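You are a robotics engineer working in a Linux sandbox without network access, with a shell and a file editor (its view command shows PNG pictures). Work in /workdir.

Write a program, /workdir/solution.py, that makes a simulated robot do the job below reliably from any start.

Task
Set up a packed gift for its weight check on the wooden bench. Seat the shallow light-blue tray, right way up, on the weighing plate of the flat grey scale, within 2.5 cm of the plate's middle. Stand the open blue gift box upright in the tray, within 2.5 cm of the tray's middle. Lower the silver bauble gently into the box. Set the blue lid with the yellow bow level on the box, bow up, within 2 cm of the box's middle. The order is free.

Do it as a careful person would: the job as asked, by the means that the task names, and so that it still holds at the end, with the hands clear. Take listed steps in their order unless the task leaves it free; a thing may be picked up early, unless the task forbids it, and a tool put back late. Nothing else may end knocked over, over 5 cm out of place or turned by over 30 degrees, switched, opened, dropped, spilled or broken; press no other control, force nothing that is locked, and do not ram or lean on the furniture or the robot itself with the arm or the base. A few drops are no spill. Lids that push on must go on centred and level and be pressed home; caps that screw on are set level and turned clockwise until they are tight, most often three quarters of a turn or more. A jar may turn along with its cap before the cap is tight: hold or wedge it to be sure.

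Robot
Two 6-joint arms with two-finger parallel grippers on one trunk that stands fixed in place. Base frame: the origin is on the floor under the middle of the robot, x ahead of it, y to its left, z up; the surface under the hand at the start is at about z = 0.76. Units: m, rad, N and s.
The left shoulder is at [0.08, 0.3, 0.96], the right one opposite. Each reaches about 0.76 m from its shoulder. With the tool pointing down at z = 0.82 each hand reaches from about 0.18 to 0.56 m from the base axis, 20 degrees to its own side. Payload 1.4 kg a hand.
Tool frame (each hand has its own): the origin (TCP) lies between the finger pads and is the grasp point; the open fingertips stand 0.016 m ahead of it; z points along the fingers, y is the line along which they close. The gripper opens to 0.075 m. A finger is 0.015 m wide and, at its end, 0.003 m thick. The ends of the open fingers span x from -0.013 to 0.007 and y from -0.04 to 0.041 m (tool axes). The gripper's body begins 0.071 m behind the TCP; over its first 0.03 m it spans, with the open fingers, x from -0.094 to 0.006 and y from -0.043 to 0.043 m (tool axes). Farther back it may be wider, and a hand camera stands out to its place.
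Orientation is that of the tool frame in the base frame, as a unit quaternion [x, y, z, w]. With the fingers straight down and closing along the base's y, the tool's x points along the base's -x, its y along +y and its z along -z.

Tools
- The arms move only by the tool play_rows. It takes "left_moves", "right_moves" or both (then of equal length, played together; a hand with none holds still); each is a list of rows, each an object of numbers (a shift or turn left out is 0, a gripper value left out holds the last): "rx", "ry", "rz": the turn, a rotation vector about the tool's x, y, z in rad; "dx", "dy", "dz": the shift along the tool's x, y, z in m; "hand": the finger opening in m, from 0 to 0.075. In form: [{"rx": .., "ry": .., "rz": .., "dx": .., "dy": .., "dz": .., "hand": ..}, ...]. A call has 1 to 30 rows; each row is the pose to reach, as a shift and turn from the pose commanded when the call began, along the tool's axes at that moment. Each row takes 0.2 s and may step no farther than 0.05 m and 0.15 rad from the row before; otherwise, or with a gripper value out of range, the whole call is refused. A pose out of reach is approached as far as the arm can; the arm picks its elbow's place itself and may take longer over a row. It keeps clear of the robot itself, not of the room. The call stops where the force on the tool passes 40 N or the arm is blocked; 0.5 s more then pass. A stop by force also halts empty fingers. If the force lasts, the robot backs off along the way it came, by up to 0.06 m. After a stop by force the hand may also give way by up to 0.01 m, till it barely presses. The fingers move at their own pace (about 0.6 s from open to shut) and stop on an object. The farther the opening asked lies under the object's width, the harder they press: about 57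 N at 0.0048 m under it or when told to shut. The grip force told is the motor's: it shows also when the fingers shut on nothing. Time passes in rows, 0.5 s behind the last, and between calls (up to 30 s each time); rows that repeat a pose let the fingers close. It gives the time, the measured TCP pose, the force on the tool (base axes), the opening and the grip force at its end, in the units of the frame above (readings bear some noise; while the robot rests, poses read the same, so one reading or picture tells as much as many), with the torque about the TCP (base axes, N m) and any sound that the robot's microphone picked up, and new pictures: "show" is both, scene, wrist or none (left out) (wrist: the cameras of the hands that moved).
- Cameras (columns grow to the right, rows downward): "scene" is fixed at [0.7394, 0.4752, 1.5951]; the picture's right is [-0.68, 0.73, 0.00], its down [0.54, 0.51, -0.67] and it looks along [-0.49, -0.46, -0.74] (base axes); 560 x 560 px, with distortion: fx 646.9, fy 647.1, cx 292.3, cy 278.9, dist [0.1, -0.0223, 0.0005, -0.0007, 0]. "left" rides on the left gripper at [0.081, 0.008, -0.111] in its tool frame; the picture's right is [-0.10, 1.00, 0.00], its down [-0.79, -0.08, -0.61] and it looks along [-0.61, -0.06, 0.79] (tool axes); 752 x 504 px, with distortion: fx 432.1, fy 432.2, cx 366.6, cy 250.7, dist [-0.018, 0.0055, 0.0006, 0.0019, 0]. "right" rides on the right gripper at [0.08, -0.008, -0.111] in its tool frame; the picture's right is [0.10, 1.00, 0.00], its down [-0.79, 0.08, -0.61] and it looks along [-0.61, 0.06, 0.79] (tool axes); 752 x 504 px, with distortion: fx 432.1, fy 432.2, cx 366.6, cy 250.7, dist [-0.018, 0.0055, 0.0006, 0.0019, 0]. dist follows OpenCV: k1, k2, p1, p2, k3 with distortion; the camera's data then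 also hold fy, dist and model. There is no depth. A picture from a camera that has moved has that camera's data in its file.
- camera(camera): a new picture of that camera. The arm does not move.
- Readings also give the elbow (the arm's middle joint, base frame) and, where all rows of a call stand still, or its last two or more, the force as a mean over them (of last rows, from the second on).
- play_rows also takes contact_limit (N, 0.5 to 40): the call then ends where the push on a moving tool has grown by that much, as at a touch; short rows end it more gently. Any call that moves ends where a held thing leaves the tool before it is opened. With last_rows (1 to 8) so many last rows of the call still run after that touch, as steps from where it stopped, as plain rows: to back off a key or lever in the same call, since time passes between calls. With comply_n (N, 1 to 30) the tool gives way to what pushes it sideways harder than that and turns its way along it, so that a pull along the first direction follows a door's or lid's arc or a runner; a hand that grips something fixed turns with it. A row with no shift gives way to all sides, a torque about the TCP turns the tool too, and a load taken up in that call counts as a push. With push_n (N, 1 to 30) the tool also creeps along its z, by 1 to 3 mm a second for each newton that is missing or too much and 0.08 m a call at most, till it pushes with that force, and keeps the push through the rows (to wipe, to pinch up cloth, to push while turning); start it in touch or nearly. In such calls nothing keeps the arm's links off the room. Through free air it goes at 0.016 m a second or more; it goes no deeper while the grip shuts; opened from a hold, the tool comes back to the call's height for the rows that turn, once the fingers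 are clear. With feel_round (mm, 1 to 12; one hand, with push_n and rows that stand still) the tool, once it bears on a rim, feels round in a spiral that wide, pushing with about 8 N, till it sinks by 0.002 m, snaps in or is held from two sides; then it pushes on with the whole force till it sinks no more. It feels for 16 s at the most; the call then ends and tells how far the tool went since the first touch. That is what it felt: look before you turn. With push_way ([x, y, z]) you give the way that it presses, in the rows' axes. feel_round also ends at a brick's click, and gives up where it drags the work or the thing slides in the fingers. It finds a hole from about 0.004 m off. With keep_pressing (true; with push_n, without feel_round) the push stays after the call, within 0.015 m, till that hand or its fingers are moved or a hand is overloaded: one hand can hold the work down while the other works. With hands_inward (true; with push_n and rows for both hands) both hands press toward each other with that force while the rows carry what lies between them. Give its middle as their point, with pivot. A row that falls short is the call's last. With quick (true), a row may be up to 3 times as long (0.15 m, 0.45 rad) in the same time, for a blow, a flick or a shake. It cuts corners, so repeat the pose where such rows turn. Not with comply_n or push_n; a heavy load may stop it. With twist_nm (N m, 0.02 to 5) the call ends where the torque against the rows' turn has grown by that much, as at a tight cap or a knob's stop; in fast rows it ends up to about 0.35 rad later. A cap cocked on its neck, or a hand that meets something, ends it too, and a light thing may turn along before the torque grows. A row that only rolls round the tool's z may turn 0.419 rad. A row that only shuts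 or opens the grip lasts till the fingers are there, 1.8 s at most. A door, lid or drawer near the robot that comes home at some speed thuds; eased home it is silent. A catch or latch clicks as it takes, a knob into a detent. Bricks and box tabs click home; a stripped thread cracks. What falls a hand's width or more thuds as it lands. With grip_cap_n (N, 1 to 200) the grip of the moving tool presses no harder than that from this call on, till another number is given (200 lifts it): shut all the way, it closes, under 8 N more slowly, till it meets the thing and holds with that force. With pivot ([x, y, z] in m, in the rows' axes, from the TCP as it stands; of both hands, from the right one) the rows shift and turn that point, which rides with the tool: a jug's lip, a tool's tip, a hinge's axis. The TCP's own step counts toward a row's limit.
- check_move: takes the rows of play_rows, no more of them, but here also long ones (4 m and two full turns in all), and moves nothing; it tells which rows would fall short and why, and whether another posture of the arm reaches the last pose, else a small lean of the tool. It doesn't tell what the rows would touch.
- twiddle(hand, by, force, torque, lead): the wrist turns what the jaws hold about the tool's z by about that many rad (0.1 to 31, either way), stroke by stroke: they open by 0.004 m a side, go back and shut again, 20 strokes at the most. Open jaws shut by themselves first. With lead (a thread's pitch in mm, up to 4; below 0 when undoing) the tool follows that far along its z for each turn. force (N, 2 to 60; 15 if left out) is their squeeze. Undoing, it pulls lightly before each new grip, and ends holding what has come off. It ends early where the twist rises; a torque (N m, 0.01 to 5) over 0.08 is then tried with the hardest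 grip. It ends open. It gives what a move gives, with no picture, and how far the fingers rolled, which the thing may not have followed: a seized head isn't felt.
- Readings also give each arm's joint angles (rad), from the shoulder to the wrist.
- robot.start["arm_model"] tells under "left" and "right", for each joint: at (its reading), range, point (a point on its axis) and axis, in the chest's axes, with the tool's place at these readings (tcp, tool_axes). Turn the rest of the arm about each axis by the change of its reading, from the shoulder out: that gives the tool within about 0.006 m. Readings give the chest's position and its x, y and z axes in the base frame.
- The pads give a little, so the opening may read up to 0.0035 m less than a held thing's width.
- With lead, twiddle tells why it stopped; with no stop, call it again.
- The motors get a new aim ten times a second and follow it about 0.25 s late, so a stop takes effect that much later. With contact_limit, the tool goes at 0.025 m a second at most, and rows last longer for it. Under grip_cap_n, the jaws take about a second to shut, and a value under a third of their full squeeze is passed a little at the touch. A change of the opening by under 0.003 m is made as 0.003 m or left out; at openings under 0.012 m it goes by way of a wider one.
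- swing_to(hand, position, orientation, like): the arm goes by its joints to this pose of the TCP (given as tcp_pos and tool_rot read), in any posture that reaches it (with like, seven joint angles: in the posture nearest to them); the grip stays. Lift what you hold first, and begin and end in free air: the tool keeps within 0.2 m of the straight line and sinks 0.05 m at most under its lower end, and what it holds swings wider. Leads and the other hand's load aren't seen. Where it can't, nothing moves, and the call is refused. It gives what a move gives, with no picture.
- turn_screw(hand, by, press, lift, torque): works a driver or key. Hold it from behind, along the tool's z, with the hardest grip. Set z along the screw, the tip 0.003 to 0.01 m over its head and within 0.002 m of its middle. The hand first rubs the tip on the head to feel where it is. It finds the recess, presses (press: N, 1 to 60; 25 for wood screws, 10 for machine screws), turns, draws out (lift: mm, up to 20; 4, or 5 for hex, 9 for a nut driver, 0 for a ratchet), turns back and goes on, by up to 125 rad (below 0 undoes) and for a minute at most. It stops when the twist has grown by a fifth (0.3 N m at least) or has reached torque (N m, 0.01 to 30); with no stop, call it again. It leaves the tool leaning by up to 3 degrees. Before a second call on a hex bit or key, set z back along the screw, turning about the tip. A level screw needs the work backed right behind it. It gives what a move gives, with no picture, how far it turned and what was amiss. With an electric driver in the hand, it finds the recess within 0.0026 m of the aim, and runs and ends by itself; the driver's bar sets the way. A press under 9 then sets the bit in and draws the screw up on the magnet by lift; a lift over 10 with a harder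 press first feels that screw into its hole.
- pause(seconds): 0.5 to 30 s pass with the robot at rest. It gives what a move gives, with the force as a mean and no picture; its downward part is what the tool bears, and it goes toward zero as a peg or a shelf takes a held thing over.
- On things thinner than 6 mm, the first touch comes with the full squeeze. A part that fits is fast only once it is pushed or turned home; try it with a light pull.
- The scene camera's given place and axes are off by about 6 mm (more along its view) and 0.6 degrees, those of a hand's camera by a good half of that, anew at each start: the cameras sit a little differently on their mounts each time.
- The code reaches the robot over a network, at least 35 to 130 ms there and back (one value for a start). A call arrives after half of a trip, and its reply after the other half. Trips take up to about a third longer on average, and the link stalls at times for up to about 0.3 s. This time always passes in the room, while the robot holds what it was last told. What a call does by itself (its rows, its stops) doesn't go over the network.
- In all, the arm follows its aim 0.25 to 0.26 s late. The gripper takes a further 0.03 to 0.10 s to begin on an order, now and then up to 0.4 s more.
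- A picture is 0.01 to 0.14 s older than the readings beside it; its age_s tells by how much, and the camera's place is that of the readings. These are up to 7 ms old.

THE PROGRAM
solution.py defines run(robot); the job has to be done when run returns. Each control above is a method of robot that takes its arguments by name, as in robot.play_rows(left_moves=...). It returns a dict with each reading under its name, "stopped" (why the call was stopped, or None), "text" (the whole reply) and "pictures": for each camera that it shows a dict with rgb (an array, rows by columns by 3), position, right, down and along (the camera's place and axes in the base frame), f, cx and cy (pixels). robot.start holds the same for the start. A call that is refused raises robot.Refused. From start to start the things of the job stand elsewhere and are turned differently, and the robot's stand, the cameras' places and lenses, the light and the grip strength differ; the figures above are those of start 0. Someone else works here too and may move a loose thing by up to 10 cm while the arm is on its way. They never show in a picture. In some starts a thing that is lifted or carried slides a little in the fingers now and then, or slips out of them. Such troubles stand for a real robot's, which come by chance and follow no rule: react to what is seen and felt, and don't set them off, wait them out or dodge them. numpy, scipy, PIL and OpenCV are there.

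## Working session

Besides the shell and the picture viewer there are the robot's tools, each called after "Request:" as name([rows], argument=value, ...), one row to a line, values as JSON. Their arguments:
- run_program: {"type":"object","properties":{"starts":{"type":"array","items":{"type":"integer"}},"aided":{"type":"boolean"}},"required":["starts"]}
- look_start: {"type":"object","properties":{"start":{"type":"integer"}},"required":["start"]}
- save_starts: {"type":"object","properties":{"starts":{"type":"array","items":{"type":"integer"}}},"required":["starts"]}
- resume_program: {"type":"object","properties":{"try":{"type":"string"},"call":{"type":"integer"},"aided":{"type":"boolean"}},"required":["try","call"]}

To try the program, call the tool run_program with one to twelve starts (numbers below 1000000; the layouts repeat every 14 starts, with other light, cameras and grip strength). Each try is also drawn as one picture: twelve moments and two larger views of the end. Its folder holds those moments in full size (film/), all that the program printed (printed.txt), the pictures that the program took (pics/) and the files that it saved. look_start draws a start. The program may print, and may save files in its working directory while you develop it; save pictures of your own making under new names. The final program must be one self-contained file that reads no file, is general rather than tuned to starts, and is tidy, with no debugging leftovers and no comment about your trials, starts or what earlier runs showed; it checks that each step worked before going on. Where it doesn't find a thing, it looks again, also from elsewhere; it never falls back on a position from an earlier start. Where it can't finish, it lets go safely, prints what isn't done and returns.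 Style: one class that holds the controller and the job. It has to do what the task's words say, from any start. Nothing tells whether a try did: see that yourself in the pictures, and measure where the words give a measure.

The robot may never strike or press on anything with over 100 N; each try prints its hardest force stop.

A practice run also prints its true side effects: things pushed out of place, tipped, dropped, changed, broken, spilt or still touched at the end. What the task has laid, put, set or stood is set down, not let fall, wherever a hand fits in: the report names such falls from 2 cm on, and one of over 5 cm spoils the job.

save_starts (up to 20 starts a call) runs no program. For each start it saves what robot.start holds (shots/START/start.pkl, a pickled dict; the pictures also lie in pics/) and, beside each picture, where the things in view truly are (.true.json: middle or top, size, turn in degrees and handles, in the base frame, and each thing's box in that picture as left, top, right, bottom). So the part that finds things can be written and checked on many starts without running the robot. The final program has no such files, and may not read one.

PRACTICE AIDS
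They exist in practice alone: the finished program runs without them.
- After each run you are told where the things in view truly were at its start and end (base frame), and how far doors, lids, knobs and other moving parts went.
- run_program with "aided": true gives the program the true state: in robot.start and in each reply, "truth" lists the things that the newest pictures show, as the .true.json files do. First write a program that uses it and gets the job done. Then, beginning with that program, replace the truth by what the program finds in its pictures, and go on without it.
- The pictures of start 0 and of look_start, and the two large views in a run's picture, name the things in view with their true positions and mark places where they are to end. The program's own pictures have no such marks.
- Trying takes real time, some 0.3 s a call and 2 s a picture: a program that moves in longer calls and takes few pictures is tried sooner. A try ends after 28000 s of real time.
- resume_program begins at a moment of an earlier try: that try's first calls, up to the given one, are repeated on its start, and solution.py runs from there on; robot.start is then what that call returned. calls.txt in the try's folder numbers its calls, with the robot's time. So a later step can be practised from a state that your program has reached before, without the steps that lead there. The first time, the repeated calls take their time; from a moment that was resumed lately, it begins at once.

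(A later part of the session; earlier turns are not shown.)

```bash
cd /workdir && wc -l src/*.py devtail.py && cat src/a_geom.py src/b_shapes.py
```

```text
  150 src/a_geom.py
  281 src/b_shapes.py
  329 src/c_vision.py
  392 src/d_core.py
  134 src/e_plan.py
  204 src/f_job.py
   82 devtail.py
 1572 total
from collections import Counter
from contextlib import suppress
from copy import deepcopy
from itertools import combinations
from types import SimpleNamespace

import cv2
import numpy as np
from scipy.spatial import ConvexHull
from scipy.spatial.transform import Rotation

UP = np.array([0.0, 0.0, 1.0])


# ---------------------------------------------------------------- poses (4 x 4 matrices)

def pose(position=(0, 0, 0), rotation=np.eye(3)):
    T = np.zeros(np.broadcast_shapes(np.shape(position)[:-1], np.shape(rotation)[:-2]) + (4, 4))
    T[..., :3, :3], T[..., :3, 3], T[..., 3, 3] = rotation, position, 1
    return T


def turn(vector):
    return Rotation.from_rotvec(vector).as_matrix()


def flat_pose(x, y, z, yaw):
    return pose((x, y, z), turn(UP * yaw))


def inverse(T):
    return pose(-T[:3, :3].T @ T[:3, 3], T[:3, :3].T)


def apply(T, points):
    return np.asarray(points) @ T[:3, :3].T + T[:3, 3]


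def apply_each(poses, points):
    return points @ poses[:, :3, :3].swapaxes(1, 2) + poses[:, None, :3, 3]


def nudged(T, change):
    """T shifted by change[:3] and turned about its own origin by change[3:], in the parent's axes."""
    return pose(T[..., :3, 3] + change[..., :3], turn(change[..., 3:]) @ T[..., :3, :3])


def shifted(T, shift):
    return pose(T[..., :3, 3] + shift, T[..., :3, :3])


def difference(A, B):
    """The change that nudges B onto A."""
    rotation = Rotation.from_matrix(A[..., :3, :3] @ B[..., :3, :3].swapaxes(-1, -2))
    return np.concatenate([A[..., :3, 3] - B[..., :3, 3], rotation.as_rotvec()], -1)


def apart(A, B, size=0.1):
    """How far the points of a thing of this size lie from each other at two poses, roughly."""
    return np.linalg.norm(difference(A, B) * np.repeat([1, size], 3), axis=-1)


def lever(offset):
    """Turns a nudge of a frame into the nudge of a point that rides at this offset from it."""
    matrix = np.eye(6)
    matrix[:3, 3:] = np.cross(offset, np.eye(3))
    return matrix


def in_axes_of(T):
    """Turns a nudge in the axes of T into one in its parent's axes."""
    return np.kron(np.eye(2), T[:3, :3])


def yaw_of(T):
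    return np.arctan2(T[1, 0], T[0, 0])


def lean_of(T):
    return np.arccos(np.clip(T[2, 2], -1, 1))


def between(A, B, spacing=0.02):
    """Poses along the straight way from A to B."""
    return nudged(A, np.linspace(0, 1, 2 + int(apart(A, B, 0.15) / spacing))[:, None] * difference(B, A))


def taut(heights):
    """The heights of a string pulled tight over these."""
    index = np.arange(len(heights))
    return np.max([np.interp(index, [0, a, b, index[-1]], heights[[0, a, b, -1]]) for a in index for b in index[a:]] + [heights], 0)


def wrapped(angle, period=2 * np.pi):
    return (angle + period / 2) % period - period / 2


def hand_axes(heading, tilt):
    """Fingers that close level and point down, raised by tilt toward the heading."""
    return turn(UP * heading) @ turn([0, -tilt, 0]) @ np.diag([-1.0, 1.0, -1.0])


# ---------------------------------------------------------------- arms

HANDS = ("left", "right")
DRIVEN = [0, 1, 3, 4, 5, 6]
JOINT_FRICTION = np.array([0.004, 0.015, 0.007, 0.006, 0.005, 0.0045])
JOINT_JERK = np.array([0.0006, 0.002, 0.004, 0.003, 0.001, 0.001])


def make_arm(model, chest):
    axes = np.array(model["axis"])[DRIVEN]
    return SimpleNamespace(
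        points=apply(chest, model["point"])[DRIVEN], axes=axes / np.linalg.norm(axes, axis=1, keepdims=True) @ chest[:3, :3].T,
        at=np.array(model["at"])[DRIVEN], limits=np.array(model["range"])[DRIVEN].T,
        tool=chest @ pose(model["tcp"], Rotation.from_matrix(np.transpose(model["tool_axes"])).as_matrix()))


def arm_chain(arm, joints):
    """The tool's pose, its Jacobian and the joints' places, for one or many sets of joint angles."""
    T, points, axes = pose(np.zeros(joints.shape[:-1] + (3,))), [], []
    for point, axis, angle in zip(arm.points, arm.axes, (joints - arm.at).T):
        points.append(T[..., :3, :3] @ point + T[..., :3, 3])
        axes.append(T[..., :3, :3] @ axis)
        rotation = turn(np.multiply.outer(angle, axis))
        T = T @ pose(point - rotation @ point, rotation)
    T, points, axes = T @ arm.tool, np.stack(points, -2), np.stack(axes, -2)
    return T, np.concatenate([np.cross(axes, T[..., None, :3, 3] - points), axes], -1).swapaxes(-1, -2), points


def burden(arm, tools):
    """How each joint's sag and friction scale with the reach."""
    reach = np.linalg.norm(tools[..., :2, 3] - arm.points[0, :2], axis=-1)
    return np.where(np.arange(6) == 1, 0.25 + 1.3 * reach[..., None], 1.0)


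def arm_solve(arm, goals, start, rounds=25):
    """Joint angles that bring the tool to one or many poses, and how far each falls short."""
    joints, weight = np.broadcast_to(start, goals.shape[:-2] + (6,)), np.repeat([1, 0.2], 3)
    for _ in range(rounds):
        T, jacobian, _ = arm_chain(arm, joints)
        error, slope = difference(goals, T) * weight, jacobian * weight[:, None]
        short = np.linalg.norm(error, axis=-1)
        if short.max() < 1e-5:
            break
        back = slope.swapaxes(-1, -2)
        step = np.linalg.solve(back @ slope + (1e-5 + 0.02 * short[..., None, None]) * np.eye(6), back @ error[..., None])[..., 0]
        joints = np.clip(joints + step / np.maximum(np.abs(step).max(-1, keepdims=True) / 0.4, 1), *arm.limits)
    return joints, short


# ---------------------------------------------------------------- shapes of the things and the gripper

BENCH_Z = 0.76
SCALE_HEIGHT, PLATE_MIDDLE = 0.018, np.array([0.0, 0.018, 0.018])
TRAY_FLOOR, BOX_FLOOR, WALL = 0.002, 0.004, 0.003
BOW = np.array([[-0.046, -0.01, 0.03], [0.046, 0.01, 0.052]])

# Mixes of red, green and blue that fall off across an edge, and the least fall per pixel that counts.
BLUE_MIX, COOL_MIX, GREY_MIX, GREEN_MIX, DARK_MIX, ANY_MIX = range(6)
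MIXES = np.array([[-1.0, -0.2, 0.8], [-1.0, 0.0, 1.0], [-0.64, 0.0, 1.0], [-1.2, 2.4, -1.0], [-0.4, 0.0, -0.6]], np.float32)
LEAST_FALL = np.array([0.06, 0.025, 0.018, 0.025, 0.04, 0.025])
SIDES = [(np.array([a, b, 0.0]), np.array([-b, a, 0.0])) for a, b in ((1, 0), (0, 1), (-1, 0), (0, -1))]


def rounded_ring(half_x, half_y, z, radius=0.0, steps=1):
    return np.array([[sx * (half_x - radius + radius * np.cos(a)), sy * (half_y - radius + radius * np.sin(a)), z]
                     for sx in (-1, 1) for sy in (-1, 1) for a in np.linspace(0, np.pi / 2, steps)])


def mark(start, end, normal, falling, mix):
    """An edge drawn on a face with this normal; the colour mix falls off toward `falling`."""
    return SimpleNamespace(ends=np.array([start, end], float), normal=np.array(normal, float),
                           falling=np.array(falling, float), mix=mix)


def patch(colour, normal, xs, ys, zs, weight=1.0):
    """A grid of spots that show a colour when seen from the side of the normal."""
    return [(colour, (x, y, z), normal, weight) for x in xs for y in ys for z in zs]


def make_shape(colour, mix, half, height, hull, marks, spots, symmetry, outlined=np.inf):
    """A shape whose frame is at the middle of its underside; from the height `outlined` up, its outline shows from above only."""
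    for normal, along in SIDES:
        reach, width = np.abs(normal[:2]) @ half, np.abs(along[:2]) @ half
        for s in np.linspace(-0.85, 0.85, 5):
            place = normal * (reach + 0.007) + along * s * width
            spots += [("beside", place, normal, 1.0), ("beside", place + UP * height, -normal, 1.0)]
    return SimpleNamespace(colour=colour, mix=mix, half=np.array(half), height=height, hull=np.vstack(hull), marks=marks,
                           spots=[np.array(column) for column in zip(*spots)], symmetry=symmetry, radius=0.0, outlined=outlined)


def wrapped_sides(half, low, high):
    """The marks and spots of four blue walls, two of which bear the ribbon."""
    marks = [mark((s * 0.0091, f * (half + 0.0005), low), (s * 0.0091, f * (half + 0.0005), high), (0, f, 0), (-s, 0, 0), BLUE_MIX)
             for s in (-1, 1) for f in (-1, 1)]
    levels = np.linspace(high, low, int((high - low) / 0.025) + 2)[:-1] - 0.006
    spots = [("yellow" if s == 0 and normal[1] else "blue", normal * half + along * s + UP * z, normal, 1.0)
             for normal, along in SIDES for s in (-0.056, -0.028, 0, 0.028, 0.056) for z in levels]
    return marks, spots


def tray_shape():
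    spots = patch("pale", UP, np.linspace(-0.076, 0.076, 7), np.linspace(-0.061, 0.061, 6), [0.008])
    return make_shape("pale", COOL_MIX, (0.085, 0.07), 0.012, [rounded_ring(0.085, 0.0699, z) for z in (0, 0.0119)],
                      [], spots, np.pi)


def box_shape():
    half, height = 0.065, 0.0972
    marks, spots = wrapped_sides(half, 0.004, height - 0.004)
    marks += [mark(0.0646 * (n + t) + UP * height, 0.0646 * (n - t) + UP * height, n, -n, BLUE_MIX) for n, t in SIDES]
    spots += patch("liner", UP, np.linspace(-0.055, 0.055, 5), np.linspace(-0.055, 0.055, 5), [height])
    return make_shape("blue", BLUE_MIX, (half, half), height, [rounded_ring(half, half, z) for z in (0, height)],
                      marks, spots, np.pi, height)


def lid_shape():
    half, height = 0.0696, 0.0296
    marks, spots = wrapped_sides(half, 0.002, height - 0.003)
    marks += [mark((s * 0.0091, f * 0.024, height + 0.0005), (s * 0.0091, f * 0.065, height + 0.0005), UP, (-s, 0, 0), BLUE_MIX)
              for s in (-1, 1) for f in (-1, 1)]
    spots += patch("blue", UP, (-0.061, -0.04, -0.02, 0.02, 0.04, 0.061), (-0.061, -0.038, 0.038, 0.061), [height])
    spots += patch("blue", UP, (-0.061, 0.061), (-0.013, 0.013), [height])
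    spots += patch("yellow", UP, [0], np.linspace(-0.06, 0.06, 7), [height], 1.5)
    spots += patch("yellow", UP, (-0.035, -0.02, 0.02, 0.035), [0], [height + 0.015], 1.5)
    hull = [rounded_ring(half - inset, half - inset, z, 0.002, 2)
            for inset, z in ((0, 0), (0, height - 0.0034), (0.001, height - 0.001), (0.0034, height))]
    return make_shape("blue", BLUE_MIX, (half, half), height, hull, marks, spots, np.pi)


def scale_shape():
    top = SCALE_HEIGHT
    corners = [(-0.0301, -0.0975, top), (0.0301, -0.0975, top), (0.0301, -0.0731, top), (-0.0301, -0.0731, top)]
    marks = [mark(corners[i], corners[(i + 1) % 4], UP, SIDES[i - 1][0], GREEN_MIX) for i in range(4)]
    spots = patch("grey", UP, np.linspace(-0.074, 0.074, 6), np.linspace(-0.06, 0.098, 6), [top])
    spots += patch("grey", UP, (-0.07, -0.045), [-0.095], [top]) + patch("button", UP, [0.055], [-0.086], [top], 2.0)
    spots += patch("green", UP, (-0.023, 0.023), (-0.091, -0.08), [top], 1.5)
    hull = [rounded_ring(0.085 - inset, 0.1102 - inset, z, 0.019 - inset, 5) for inset, z in ((0, 0.0161), (0.0016, top))]
    return make_shape("grey", GREY_MIX, (0.085, 0.11), top, hull, marks, spots, 2 * np.pi)


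def bauble_shape():
    """The frame is at the ball's middle; the spots lie on a disc that faces the camera, y upward."""
    radius = 0.03
    spots = [(colour, (share * radius * np.cos(a), share * radius * np.sin(a) + lift, 0), UP, 1.0)
             for colour, share, lift, count in (("shiny", 0.25, 0.004, 6), ("shiny", 0.6, 0.006, 12), ("beside", 1.2, 0, 18))
             for a in np.arange(count) * 2 * np.pi / count]
    return SimpleNamespace(colour="shiny", mix=ANY_MIX, half=np.array([radius, radius]), height=radius, radius=radius,
                           spots=[np.array(column) for column in zip(*spots)], symmetry=0.0)


SHAPES = dict(lid=lid_shape(), tray=tray_shape(), box=box_shape(), scale=scale_shape(), bauble=bauble_shape())

# A finger's outline as the hand's camera sees it, and the solids that hide the view: x, outward from the pad, z.
FINGER_EDGES = (((0.005, 0.0032, 0.0175), (0.005, 0.0068, -0.0025), (0, 1, 0)),
                ((0.005, 0.0083, -0.0105), (0.005, 0.0189, -0.0355), (0, 1, 0)),
                ((-0.012, 0.0004, 0.0115), (-0.029, -0.001, -0.0235), (0, -1, 0)),
                ((0.003, -0.0006, 0.0193), (0.003, 0.0026, 0.0193), (0.6, 0, 0.8)))
FINGER_SOLIDS = (((0.003, 0, 0.02), (0.003, 0.003, 0.02), (-0.012, 0, 0.016), (0.005, 0.008, -0.007), (-0.022, -0.001, -0.01)),
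                 ((0.005, 0.008, -0.007), (-0.022, -0.001, -0.01), (0.005, 0.025, -0.046), (0.006, 0.025, -0.066),
                  (-0.05, -0.001, -0.066)))
PALM_SOLID = np.array([[x, y, z] for x, z in ((0.006, -0.06), (0.006, -0.1), (-0.05, -0.1)) for y in (-0.062, 0.062)])
OPEN = 0.075


def cuboid(xs, ys, zs):
    return np.array([(x, y, z) for x in xs for y in ys for z in zs])


WRIST_SOLIDS = [cuboid((-0.094, 0.006), (-0.055, 0.055), (-0.085, -0.066)), cuboid((-0.078, -0.01), (-0.034, 0.034), (-0.15, -0.085)),
                cuboid((-0.12, -0.01), (-0.034, 0.034), (-0.2, -0.135)), cuboid((0.072, 0.1), (-0.02, 0.02), (-0.13, -0.105)),
                cuboid((-0.01, 0.08), (-0.012, 0.012), (-0.124, -0.11))]


def finger_shape(gap):
    marks = [mark(*(np.array([a, b]) + [0, gap / 2, 0]) * [1, side, 1], (0.6, 0, -0.8), np.array(falling) * [1, side, 1], DARK_MIX)
             for side in (-1, 1) for a, b, falling in FINGER_EDGES]
    return SimpleNamespace(radius=0.0, hull=[], marks=marks)


def gripper_solids(gap):
    return [PALM_SOLID] + [(np.array(solid) + [0, gap / 2, 0]) * [1, side, 1] for side in (-1, 1) for solid in FINGER_SOLIDS]


def bounds_of(name):
    """The low and high corners of one block that stands for a thing."""
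    shape = SHAPES[name]
    if shape.radius:
        return np.full(3, -0.85 * shape.radius), np.full(3, 0.85 * shape.radius)
    return np.r_[-shape.half, 0], np.r_[shape.half, shape.height]


def arm_links(arm):
    """Solids round the upper arm and the forearm."""
    places = arm_chain(arm, arm.joints)[2]
    corners = cuboid((-0.025, 0.025), (-0.025, 0.025), (-0.025, 0.025))
    return [np.vstack([places[i] + corners, places[i + 1] + corners]) for i in (1, 2, 3)]


def open_walls(half_x, half_y, height, floor):
    return [((-half_x, -half_y, 0), (half_x, half_y, floor))] + [
        ((x0, y0, 0), (x1, y1, height)) for x0, y0, x1, y1 in (
            (-half_x, -half_y, WALL - half_x, half_y), (half_x - WALL, -half_y, half_x, half_y),
            (-half_x, -half_y, half_x, WALL - half_y), (-half_x, half_y - WALL, half_x, half_y))]


# What a thing is made of when it comes to keeping clear of it: blocks with their low and high corners.
BLOCKS = {name: np.array(blocks) for name, blocks in dict(
    tray=open_walls(0.085, 0.07, 0.012, TRAY_FLOOR), box=open_walls(0.065, 0.065, 0.097, BOX_FLOOR),
    lid=[((-0.07, -0.07, 0), (0.07, 0.07, 0.03)), BOW],
    scale=[((-0.085, -0.11, 0), (0.085, 0.11, SCALE_HEIGHT)), ((0.045, -0.096, 0), (0.065, -0.076, 0.024))],
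    bauble=[((-0.008, -0.008, 0), (0.008, 0.008, 0.045))],
    hand=[(solid.min(0), solid.max(0)) for solid in WRIST_SOLIDS + gripper_solids(OPEN)]).items()}


def distance_to(name, T, points):
    local = apply(inverse(T), points)
    distance = np.linalg.norm(local, axis=-1) - SHAPES[name].radius if name == "bauble" else np.inf
    for low, high in BLOCKS[name]:
        beyond = np.maximum(low - local, local - high)
        distance = np.minimum(distance, np.linalg.norm(np.maximum(beyond, 0), axis=-1) + np.minimum(beyond.max(-1), 0))
    return distance


def filled(solids, spacing=0.012):
    """Points that fill convex solids, given by their corners."""
    points = [np.linspace(a, b, 2 + int(np.linalg.norm(b - a) / spacing)) for solid in solids for a, b in combinations(solid, 2)]
    points = np.vstack(solids + points)
    return points[np.unique(np.round(points / spacing), axis=0, return_index=True)[1]]


def hand_points(gap):
    return np.vstack([filled(gripper_solids(gap)[1:], 0.008), filled([PALM_SOLID] + WRIST_SOLIDS, 0.02)])


def thing_points(name):
    points = filled([cuboid(*zip(*bounds_of(name)))], 0.015)
    if name == "bauble":
        return np.vstack([points / np.maximum(np.linalg.norm(points, axis=1, keepdims=True), 0.01), -UP]) * SHAPES[name].radius
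    return points


def depth_among(things, points):
    """How far the points have to rise to be over the bench and over every thing they stand above or in."""
    depth = BENCH_Z - points[:, 2].min()
    for name, T in things.items():
        local = apply(inverse(T), points)
        over = (np.abs(local[:, :2]) < SHAPES[name].half + 0.005).all(1)
        depth = np.max((BLOCKS[name][:, 1, 2].max() - local[:, 2])[over], initial=depth)
    return depth


# ---------------------------------------------------------------- grips

TILTS = np.radians(np.arange(5, 62, 4))
TIP = np.array([[0.003, 0, 0.02], [-0.012, 0, 0.016]])
OPENING = dict(tray=0.024, box=0.036, lid=0.046, bauble=0.036)
PARTING = dict(tray=0.014, box=0.022, lid=0.036, bauble=0.026)
GRIPPED = dict(tray=(0.0002, 0.009), box=(0.0002, 0.009), lid=(0.01, 0.026), bauble=(0.009, 0.02))
RISE = dict(tray=0.025, box=0.042, lid=0.03, bauble=0.028)
SQUEEZE = dict(tray=25, box=25, lid=25, bauble=15)


def pinch(x, y, z, heading, tilt):
    """The tool's pose with the lower end of its fingertips at a place."""
    axes = hand_axes(heading, tilt)
    tip = TIP @ axes.T
    return pose(np.array([x, y, z]) - np.r_[(axes @ [-0.004, 0, 0.013])[:2], tip[:, 2].min()], axes)


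def grips_on(name):
    """The tool's poses (in the thing's frame) that hold a thing, and how awkward each is."""
    if name == "lid":
        grips = [(pinch(0, 0, 0.032, heading, tilt), tilt) for heading in (0, np.pi) for tilt in TILTS]
    elif name == "bauble":
        grips = [(pinch(0, 0, 0.03, heading, tilt), tilt) for heading in np.arange(36) * np.pi / 18 for tilt in TILTS]
    else:
        half, low = SHAPES[name].half - WALL / 2, TRAY_FLOOR + 0.001 if name == "tray" else SHAPES[name].height - 0.028
        grips = [(pinch(*(normal[:2] * half + way * shift * along[:2]), low, np.arctan2(way * along[1], way * along[0]), tilt),
                  tilt + 12 * abs(shift))
                 for normal, along in SIDES for way in (-1, 1) for shift in (-0.03, -0.015, 0, 0.015, 0.03) for tilt in TILTS]
    return [np.array(column) for column in zip(*grips)]


# ---------------------------------------------------------------- ways of setting things down

# In the order of the job: what each thing goes on, its place there, and how far it may end from that.
BASES = dict(tray="scale", box="tray", bauble="box", lid="box")
SEATS = dict(tray=PLATE_MIDDLE, box=UP * TRAY_FLOOR, bauble=UP * (BOX_FLOOR + 0.03), lid=UP * 0.0704)
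SLACK = dict(tray=(0.017, 0.017, 0.01), box=(0.02, 0.006, 0.005), bauble=(0.045, 0.045, 0.02), lid=(0.006, 0.006, 0.006))
LEAN_SLACK = dict(tray=0.1, box=0.042, bauble=np.inf, lid=0.05)

# Stages: lean, shift toward the low side, height over the seat. The box and the lid fit closely: they go in with
# one side low, slide till that side bears, and only then come level.
STAGES = dict(tray=((0, 0, 0.022), (0, 0, 0.01), (0, 0, 0)),
              box=((0.12, -0.007, 0.028), (0.12, -0.007, 0.004), (0.12, 0.004, 0.004), (0, 0.003, 0.001), (0, 0.002, 0)),
              bauble=((0.17, 0, 0.106), (0, 0, 0.012), (0, 0, 0)),
              lid=((0.19, 0.006, 0.042), (0.19, 0.006, 0.017), (0.19, -0.003, 0.017), (0, -0.004, 0.014), (0, -0.0005, 0)))


def floor_at(name, things, places):
    """The height at which a thing would stand at each of these places."""
    floor = np.full(len(places), BENCH_Z)
    while name in BASES:
        base = BASES[name]
        if base in things:
            over = (np.abs(apply(inverse(things[base]), places)[:, :2]) < SHAPES[base].half).all(1)
            floor[over] = np.maximum(floor[over], things[base][2, 3] + SEATS[name][2] - SHAPES[name].radius)
        name = base
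    return floor


def way_in(name, offset, yaw, low, cost=0.0):
    """A thing's poses at each stage, in the frame of its base, and the point of it that leads."""
    pivot = np.r_[low * SHAPES[name].half * (name in ("box", "lid")), 0]
    low, turned = np.r_[low, 0], flat_pose(0, 0, 0, yaw)
    axis = np.cross(UP, low) / np.linalg.norm(low)
    poses = [pose(SEATS[name] + np.r_[offset, lift] + pivot + shift * low, turn(axis * lean)) @ pose(-pivot) @ turned
             for lean, shift, lift in STAGES[name]]
    return SimpleNamespace(poses=np.array(poses), lead=apply(inverse(turned), pivot), cost=cost)


def ways_in(name, yaw, homeward):
    """The ways onto a base, in whose frame the thing now has this yaw and the arm stands toward `homeward`."""
    if name == "bauble":
        return [way_in(name, homeward * near, yaw + swing, homeward, 10 * abs(near) + 0.1 * abs(swing))
                for near in (-0.016, -0.008, 0, 0.008) for swing in np.radians(np.arange(-50, 51, 10))]
    low = np.where(homeward < 0, -1, 1) * [name == "lid", 1]
    return [way_in(name, (0, -0.007 * (name == "tray")), goal, low, 0.12 * abs(wrapped(goal - yaw)))
            for goal in np.arange(0, 4, 2 if name == "tray" else 1) * np.pi / 2]
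```

```bash
cd /workdir && cat src/c_vision.py
```

```text
# ---------------------------------------------------------------- pictures

WOOD_COLOUR = np.array([1.17, 1.0, 0.77], np.float32)


def ramp(values, start, end):
    return np.clip((values - start) / (end - start), 0, 1)


def make_view(picture):
    """A picture with its colours balanced on the bench's wood, and maps of what each pixel may be."""
    rgb = picture["rgb"].astype(np.float32)
    soft = cv2.GaussianBlur(rgb, (0, 0), 1.0) + 2
    sample = soft[::4, ::4].reshape(-1, 3)
    sample = sample[sample[:, 1] > 0.45 * np.percentile(sample[:, 1], 90)]
    warmth, lime = np.log(sample[:, 0] / sample[:, 2]), np.log(sample[:, 1] ** 2 / sample[:, 0] / sample[:, 2]) / 2
    warm = np.percentile(warmth[lime < 0.2], 90)
    gain = WOOD_COLOUR / np.median(sample[np.abs(warmth - warm + 0.03) < 0.09], axis=0)
    red, light, blue = np.log(soft * gain).transpose(2, 0, 1)
    cool, lime = blue - red, light - (red + blue) / 2
    deep = ramp(cool - 0.5 * light, 0.42, 0.58) * ramp(cool, 0.2, 0.3)
    yellow = ramp(lime, 0.17, 0.25) * ramp(cool, -0.5, -0.65)
    wood = ramp(cool, -0.22, -0.32) * (1 - yellow) * ramp(light, -1.0, -0.8)
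    neutral = ramp(cool, -0.3, -0.2) * ramp(cool, 0.2, 0.12)
    lit, bluish = ramp(light, -0.7, -0.5), ramp(cool, 0.08, 0.18)
    colours = dict(blue=deep, yellow=yellow, wood=wood, bluish=bluish, pale=bluish * (1 - deep) * lit, grey=neutral * lit,
                   liner=neutral * ramp(light, -1.2, -0.9), shiny=neutral * ramp(light, -0.9, -0.6), dim=ramp(light, -0.05, -0.15),
                   button=neutral * ramp(light, -0.25, -0.5), green=neutral * lit * ramp(lime, 0.02, 0.06))
    return SimpleNamespace(
        mixes=[rgb * gain @ mix for mix in MIXES], colours=colours, covered=np.zeros_like(light), rgb=picture["rgb"],
        size=np.array(rgb.shape[1::-1]), focal=np.array([picture["f"], picture["fy"]]),
        centre=np.array([picture["cx"], picture["cy"]]), dist=np.array(picture["dist"]))


def camera_pose(picture):
    axes = np.array([picture["right"], picture["down"], picture["along"]]).T
    return pose(picture["position"], Rotation.from_matrix(axes).as_matrix())


def project(view, points):
    """Pixels of points given in the camera's frame, and which of them are in the picture."""
    depth = points[..., 2]
    x, y = (points[..., i] / np.maximum(depth, 1e-3) for i in (0, 1))
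    r2 = np.minimum(x * x + y * y, 3.0)
    k1, k2, p1, p2, k3 = view.dist
    radial = 1 + r2 * (k1 + r2 * (k2 + r2 * k3))
    u = (x * radial + 2 * p1 * x * y + p2 * (r2 + 2 * x * x)) * view.focal[0] + view.centre[0]
    v = (y * radial + p1 * (r2 + 2 * y * y) + 2 * p2 * x * y) * view.focal[1] + view.centre[1]
    seen = (depth > 0.02) & (r2 < 2.0) & (u > 5) & (v > 5) & (u < view.size[0] - 6) & (v < view.size[1] - 6)
    return np.stack([u, v], -1), seen


def cover(view, solids):
    """Marks the pixels that these convex solids (corners in the camera's frame) hide."""
    for corners in solids:
        if corners[:, 2].min() > 0.01:
            cv2.fillConvexPoly(view.covered, cv2.convexHull(project(view, corners)[0].round().astype(np.int32)), 1.0)


def read_map(image, pixels):
    flat = np.clip(pixels, -10, 4000).reshape(-1, pixels.shape[-2], 2).astype(np.float32)
    return cv2.remap(image, flat, None, cv2.INTER_LINEAR, borderMode=cv2.BORDER_REPLICATE).reshape(pixels.shape[:-1])


def entry_along(T, low, high, points):
    """Where the rays from the camera to these points enter a block at T, as a share of the way; inf if they miss it."""
    eye = inverse(T)[:3, 3]
    rays = points @ T[:3, :3]
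    rays[np.abs(rays) < 1e-9] = 1e-9
    a, b = (low - eye) / rays, (high - eye) / rays
    enter, leave = np.minimum(a, b).max(-1), np.maximum(a, b).min(-1)
    return np.where((enter < leave) & (leave > 0), enter, np.inf)


def hidden(name, others, points, outline=False):
    """Which points of a thing the others hide; with `outline`, also those in front of a thing of the same colour."""
    result = np.zeros(points.shape[:-1], bool)
    for other, T in others.items():
        low, high = bounds_of(other)
        blocks = BLOCKS[other] if (name, other) == ("bauble", "box") else [(low, high - UP * 0.002 * (other == "tray"))]
        alike = SHAPES[other].colour == SHAPES[name].colour or (name, other) == ("box", "tray")
        for low, high in blocks:
            result |= entry_along(T, low, high, points) < np.where(alike & np.asarray(outline), 1e9, 1.0)
    return result


def colour_match(view, name, rotations, positions, others):
    """For many poses (camera frame), how well the picture's colours fit: near 1 for a whole match, below 0 for bare bench.

    The first result is for the whole thing, the second for those parts of it that are in sight."""
    shape = SHAPES[name]
    colours, places, normals, weights = shape.spots
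    if shape.radius:
        facing = -positions / np.linalg.norm(positions, axis=1, keepdims=True)
        across = np.cross(rotations[:, :, 2], facing)
        across /= np.linalg.norm(across, axis=1, keepdims=True) + 1e-9
        rotations = np.stack([across, np.cross(facing, across), facing], 2)
    points = (rotations @ places.T).transpose(0, 2, 1) + positions[:, None]
    facing = np.sum((rotations @ normals.T).transpose(0, 2, 1) * points, 2) / np.linalg.norm(points, axis=2)
    weights = weights * np.where(colours == "beside", facing < 0, ramp(facing, -0.05, -0.3))
    pixels, seen = project(view, points)
    seen &= (read_map(view.covered, pixels) < 0.5) & ~hidden(name, others, points)
    telling = seen & ~hidden(name, others, points, True)
    wood, own = read_map(view.colours["wood"], pixels), read_map(view.colours[shape.colour], pixels)
    merit = 0.5 * wood - own
    for colour in set(colours) - {"beside"}:
        spots = colours == colour
        found, blue, pale = (read_map(view.colours[key], pixels[:, spots]) for key in (colour, "blue", "pale"))
        if colour == "pale" and "box" in others:
            shaded = np.linalg.norm(points[:, spots] - others["box"][:3, 3], axis=-1) < 0.14
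            found = np.where(shaded, read_map(view.colours["bluish"], pixels[:, spots]), found)
        merit[:, spots] = found - (1 - found) * np.maximum(wood[:, spots], 0.6 * np.maximum(blue, pale))
    shown = weights * seen * ~np.isin(colours, ("beside", "yellow"))
    return (np.sum(merit * weights * telling, 1) / np.sum(weights * np.where(colours == "beside", 0.5, 1.0), 1),
            (np.sum(merit * shown, 1) + 0.4) / (np.sum(shown, 1) + 1))


def climb_colours(view, name, guess, spread, others, rounds=5, count=250):
    """The pose near the guess (camera frame, covariance `spread`) whose colours fit best, and how well they do."""
    rng = np.random.default_rng(0)
    root = np.linalg.cholesky(spread)
    middle, width = np.zeros(6), np.eye(6) * 1.3
    for _ in range(rounds):
        draws = np.vstack([middle, middle + rng.standard_normal((count, 6)) @ width.T])
        changes = draws @ root.T
        match = colour_match(view, name, turn(changes[:, 3:]) @ guess[:3, :3], guess[:3, 3] + changes[:, :3], others)[0]
        order = np.argsort(0.003 * np.sum(draws ** 2, 1) - match)
        best = draws[order[:count // 12]]
        middle, width = best.mean(0), np.linalg.cholesky(np.cov(best.T) + 0.1 * width @ width.T)
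    return nudged(guess, changes[order[0]]), match[order[0]]


def ahead_part(corners, depths):
    """The corners of that part of a convex solid whose depth is over 0."""
    ahead = depths > 0
    cuts = [a + (b - a) * near / (near - far) for a, near in zip(corners[ahead], depths[ahead])
            for b, far in zip(corners[~ahead], depths[~ahead])]
    return np.vstack([corners[ahead], *cuts])


def edge_points(view, shape, T, spacing=5.0):
    """Points along the edges of a shape at T (camera frame): place, edge direction, falling side, mix, edge number.

    The edges of the outline have even numbers, the marks odd ones."""
    eye = inverse(T)[:3, 3]
    if shape.radius:
        radius, distance = shape.radius, np.linalg.norm(eye)
        if distance < 1.5 * radius:
            return None
        toward = eye / distance
        across = np.cross(toward, [0.3, 0.5, 0.8])
        across /= np.linalg.norm(across)
        count = int(np.clip(2 * radius / distance * view.focal[0], 36, 120))
        angles = np.arange(count)[:, None] * 2 * np.pi / count
        out = np.cos(angles) * across + np.sin(angles) * np.cross(toward, across)
        places = toward * radius ** 2 / distance + out * radius * np.sqrt(1 - (radius / distance) ** 2)
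        return places, np.cross(toward, out), out, np.full(count, shape.mix), np.arange(count) * 6 // count * 2
    edges = [(*m.ends, m.falling, m.mix, 2 * i + 1) for i, m in enumerate(shape.marks)
             if m.normal @ (eye - m.ends[0]) > 0.12 * np.linalg.norm(eye - m.ends[0])]
    if len(shape.hull):
        hull = ahead_part(shape.hull, apply(T, shape.hull)[:, 2] - 0.015)
        if len(hull) < 4:
            return None
        corners = apply(T, hull)
        ring = hull[ConvexHull(corners[:, :2] / corners[:, 2:], qhull_options="QJ").vertices]
        edges += [(a, b, a - shape.hull.mean(0), shape.mix, 2 * i) for i, (a, b) in enumerate(zip(ring, np.roll(ring, -1, 0)))
                  if min(a[2], b[2]) < shape.outlined or eye[2] - shape.height > 0.6 * np.linalg.norm(eye)]
    parts = []
    for start, end, falling, mix, number in edges:
        ends = apply(T, [start, end])
        length = np.linalg.norm(np.diff(ends[:, :2] / np.maximum(ends[:, 2:], 0.015), axis=0)) * view.focal[0]
        count = int(min((length - 3) / spacing, 60))
        if count > 0:
            share = (2.5 + (np.arange(count)[:, None] + 0.5) / count * (length - 5)) / length
            along = (end - start) / np.linalg.norm(end - start)
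            parts.append((start + share * (end - start), np.tile(along, (count, 1)), np.tile(falling, (count, 1)),
                          np.full(count, mix), np.full(count, number)))
    return [np.concatenate(column) for column in zip(*parts)] if parts else None


def measure_edges(view, shape, T, unseen, reach):
    """Seeks the shape's edges within `reach` pixels of where T puts them."""
    found = edge_points(view, shape, T)
    if found is None:
        return None
    places, along, falling, mix, number = found
    pixels, seen = project(view, apply(T, places))
    tangent = project(view, apply(T, places + 1e-4 * along))[0] - pixels
    tangent /= np.linalg.norm(tangent, axis=1, keepdims=True) + 1e-12
    normal = tangent[:, ::-1] * [1, -1]
    normal *= np.sign(np.sum(normal * (project(view, apply(T, places + 1e-3 * falling))[0] - pixels), 1))[:, None]
    keep = seen & ~unseen(T, places, number % 2 == 0)
    if keep.sum() < 6:
        return None
    places, pixels, tangent, normal, mix, number = (a[keep] for a in (places, pixels, tangent, normal, mix, number))
    steps = np.arange(-int(reach) - 3, int(reach) + 3.01, 0.5)
    lines = pixels[:, None] + steps[:, None] * normal[:, None]

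    def fall_of(m, rows):
        profile = sum(read_map(view.mixes[m], lines[rows] + s * tangent[rows, None]) for s in (-1.5, 0, 1.5)) / 3
        return -np.gradient(cv2.GaussianBlur(profile, (9, 1), 1.4), 0.5, axis=1)

    fall = np.zeros(lines.shape[:2])
    for m in np.unique(mix):
        rows = mix == m
        fall[rows] = np.hypot(fall_of(COOL_MIX, rows), fall_of(DARK_MIX, rows)) if m == ANY_MIX else fall_of(m, rows)
    fall /= LEAST_FALL[mix, None]
    blocked = cv2.dilate(read_map(view.covered, lines), np.ones((1, 9))) > 0.5
    peak = (fall > 1) & (fall >= np.roll(fall, 1, 1)) & (fall > np.roll(fall, -1, 1)) & (np.abs(steps) <= reach) & ~blocked
    merit = peak * np.sqrt(np.maximum(fall, 0)) * np.exp(-0.5 * (steps / reach) ** 2)
    best = np.clip(merit.argmax(1), 1, len(steps) - 2)
    before, at, after = (fall[np.arange(len(best)), best + i] for i in (-1, 0, 1))
    hit = merit.max(1) > 0
    offset = np.where(hit, steps[best] + 0.25 * (before - after) / np.minimum(before - 2 * at + after, -1e-6), 0)
    free = hit | ~blocked[:, len(steps) // 2]
    return SimpleNamespace(places=places[free], normal=normal[free], number=number[free], hit=hit[free],
                           target=(pixels + offset[:, None] * normal)[free], total=len(keep))


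def edge_errors(view, edges, T):
    """How far (pixels) the found edges lie from the shape's at T, and how a nudge of T moves the shape's."""
    points = apply(T, edges.places)
    error = np.sum((edges.target - project(view, points)[0]) * edges.normal, 1)
    pull = edges.normal * view.focal / points[:, 2:]
    pull = np.c_[pull, -np.sum(pull * points[:, :2], 1) / points[:, 2]]
    return error, np.c_[pull, np.cross(points - T[:3, 3], pull)]


def weighed(edges, weight, error, slope):
    """Errors and slopes scaled to unit noise, allowing for a blur that swells or shrinks the whole outline."""
    root = np.sqrt(weight)
    rows, swell = root[:, None] * np.c_[error, slope], 0.5 * root * (edges.number % 2 == 0)
    size = swell @ swell + 1e-9
    rows -= np.outer(swell, swell @ rows) * (1 - (1 + size) ** -0.5) / size
    return rows[:, 0], rows[:, 1:]


def fit_edges(view, shape, start, guess, spread, unseen, reaches):
    """Refines a pose (camera frame) on the picture's edges, held toward the guess, whose covariance is `spread`."""
    T, stiffness = start, np.linalg.inv(spread)
    for reach in reaches:
        edges = measure_edges(view, shape, T, unseen, reach)
        if edges is None or edges.hit.sum() < 6:
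            return None
        # Points on one edge err together, so a long edge counts as a few points only.
        trust = edges.hit / (0.5 ** 2 + 0.25 ** 2 * np.bincount(edges.number, edges.hit)[edges.number])
        for tolerance in np.maximum(reach * np.array([1.0, 0.5, 0.3, 0.2]), 1.0):
            error, slope = edge_errors(view, edges, T)
            weight = trust / (1 + (error / tolerance) ** 2) ** 2
            error, slope = weighed(edges, weight, error, slope)
            T = nudged(T, np.linalg.solve(slope.T @ slope + stiffness, slope.T @ error + stiffness @ difference(guess, T)))
    error, slope = edge_errors(view, edges, T)
    good = edges.hit & (np.abs(error) < 1.5)
    error, slope = weighed(edges, weight, error, slope)
    return SimpleNamespace(pose=T, slope=slope, error=error, edges=edges, good=good)


def fit_thing(view, name, start, guess, spread, others, reach=10):
    """An edge fit of a thing, with the count of edge points for it and against it."""
    def unseen(T, places, outline):
        points = apply(T, places)
        ribbon = outline & (np.abs(places[:, 0]) < 0.011) & (shape.colour == "blue")
        return hidden(name, others, points, outline) | ribbon | (entry_along(T, *BOW, points) < 1) & (name == "lid")

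    shape = SHAPES[name]
    fit = fit_edges(view, shape, start, guess, spread, unseen, np.geomspace(reach, 3, 2 + int(np.log2(reach / 2))))
    if fit is None:
        return None
    edges = fit.edges
    pixels = project(view, apply(fit.pose, edges.places))[0]
    missed = ~fit.good & (edges.number % 2 == 0)
    # Near their foot the glossy blue walls mirror the bench, and an edge may not show.
    faint = missed & (edges.places[:, 2] < 1e-4) & (shape.colour == "blue")
    wrong = (read_map(view.colours["wood"], pixels - 3.5 * edges.normal) > 0.5) & ~faint
    if shape.colour in ("blue", "pale"):
        wrong |= read_map(view.colours[shape.colour], pixels + 3.5 * edges.normal) > 0.5
    fit.count, fit.against = int(fit.good.sum()), int(np.sum(missed & wrong)) // (3 if shape.radius else 1)
    fit.share = fit.count / (len(fit.good) - 0.6 * faint.sum())
    fit.match, fit.hue = np.ravel(colour_match(view, name, fit.pose[None, :3, :3], fit.pose[None, :3, 3], others))
    fit.convincing = (fit.count >= 20 and fit.share > 0.5 and fit.against < 3 + 0.12 * fit.count
                      and fit.hue > (-0.3 if shape.radius else 0.25))
    fit.strong = fit.convincing and fit.count * fit.share ** 2 + 30 * fit.match > (35 if shape.radius else 45)
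    if shape.radius:
        # Unlike a white patch on the bench, a mirror ball has a clean outline with dim parts inside it.
        fit.dim = read_map(view.colours["dim"], pixels - 3.5 * edges.normal).mean()
        fit.strong &= fit.share > 0.68 and fit.dim > 0.15
    return fit


def convincing(fit):
    return fit is not None and fit.convincing


def merit_of(fit):
    """How much a fit speaks for a thing being there, or against it."""
    if fit is None:
        return 0.0
    if not convincing(fit):
        return min(0.0, 100 * fit.match) - 1e-3 * fit.against
    return fit.count * fit.share - 2 * fit.against + 50 * fit.match


def seek_thing(view, name, camera, places, spread, others):
    """The upright poses, at the best of many places (base frame), that the picture bears out for a thing."""
    shape = SHAPES[name]
    back = inverse(camera)
    pixels, seen = project(view, apply(back, places + UP * shape.height * (not shape.radius)))
    likely = view.colours["liner" if name == "box" else shape.colour] + (name == "lid") * view.colours["yellow"]
    places = places[seen & (read_map(cv2.blur(likely, (15, 15)), pixels[None])[0] > 0.25)] if seen.any() else places[:0]
    if not len(places):
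        return []
    yaws = np.arange(0, max(shape.symmetry, 0.1), np.pi / 12)
    match = np.array([colour_match(view, name, np.tile(back[:3, :3] @ turn(UP * yaw), (len(places), 1, 1)),
                                   apply(back, places), others)[0] for yaw in yaws])
    found = []
    for _ in range(3):
        i, j = np.unravel_index(match.argmax(), match.shape)
        if match[i, j] < 0.2:
            break
        guess = back @ flat_pose(*places[j], yaws[i])
        start, _ = climb_colours(view, name, guess, spread(places[j]), others)
        fit = fit_thing(view, name, start, guess, spread(places[j]), others)
        if convincing(fit) and fit.strong and fit.match > 0.35:
            found.append(flat_pose(*(camera @ fit.pose)[:2, 3], places[j, 2], yaw_of(camera @ fit.pose)))
        near = np.linalg.norm(places - places[j], axis=1) < 0.6 * shape.half.min()
        match[np.ix_(np.abs(wrapped(yaws - yaws[i], max(shape.symmetry, 0.1))) < 0.7, near)] = -1
    return found
```

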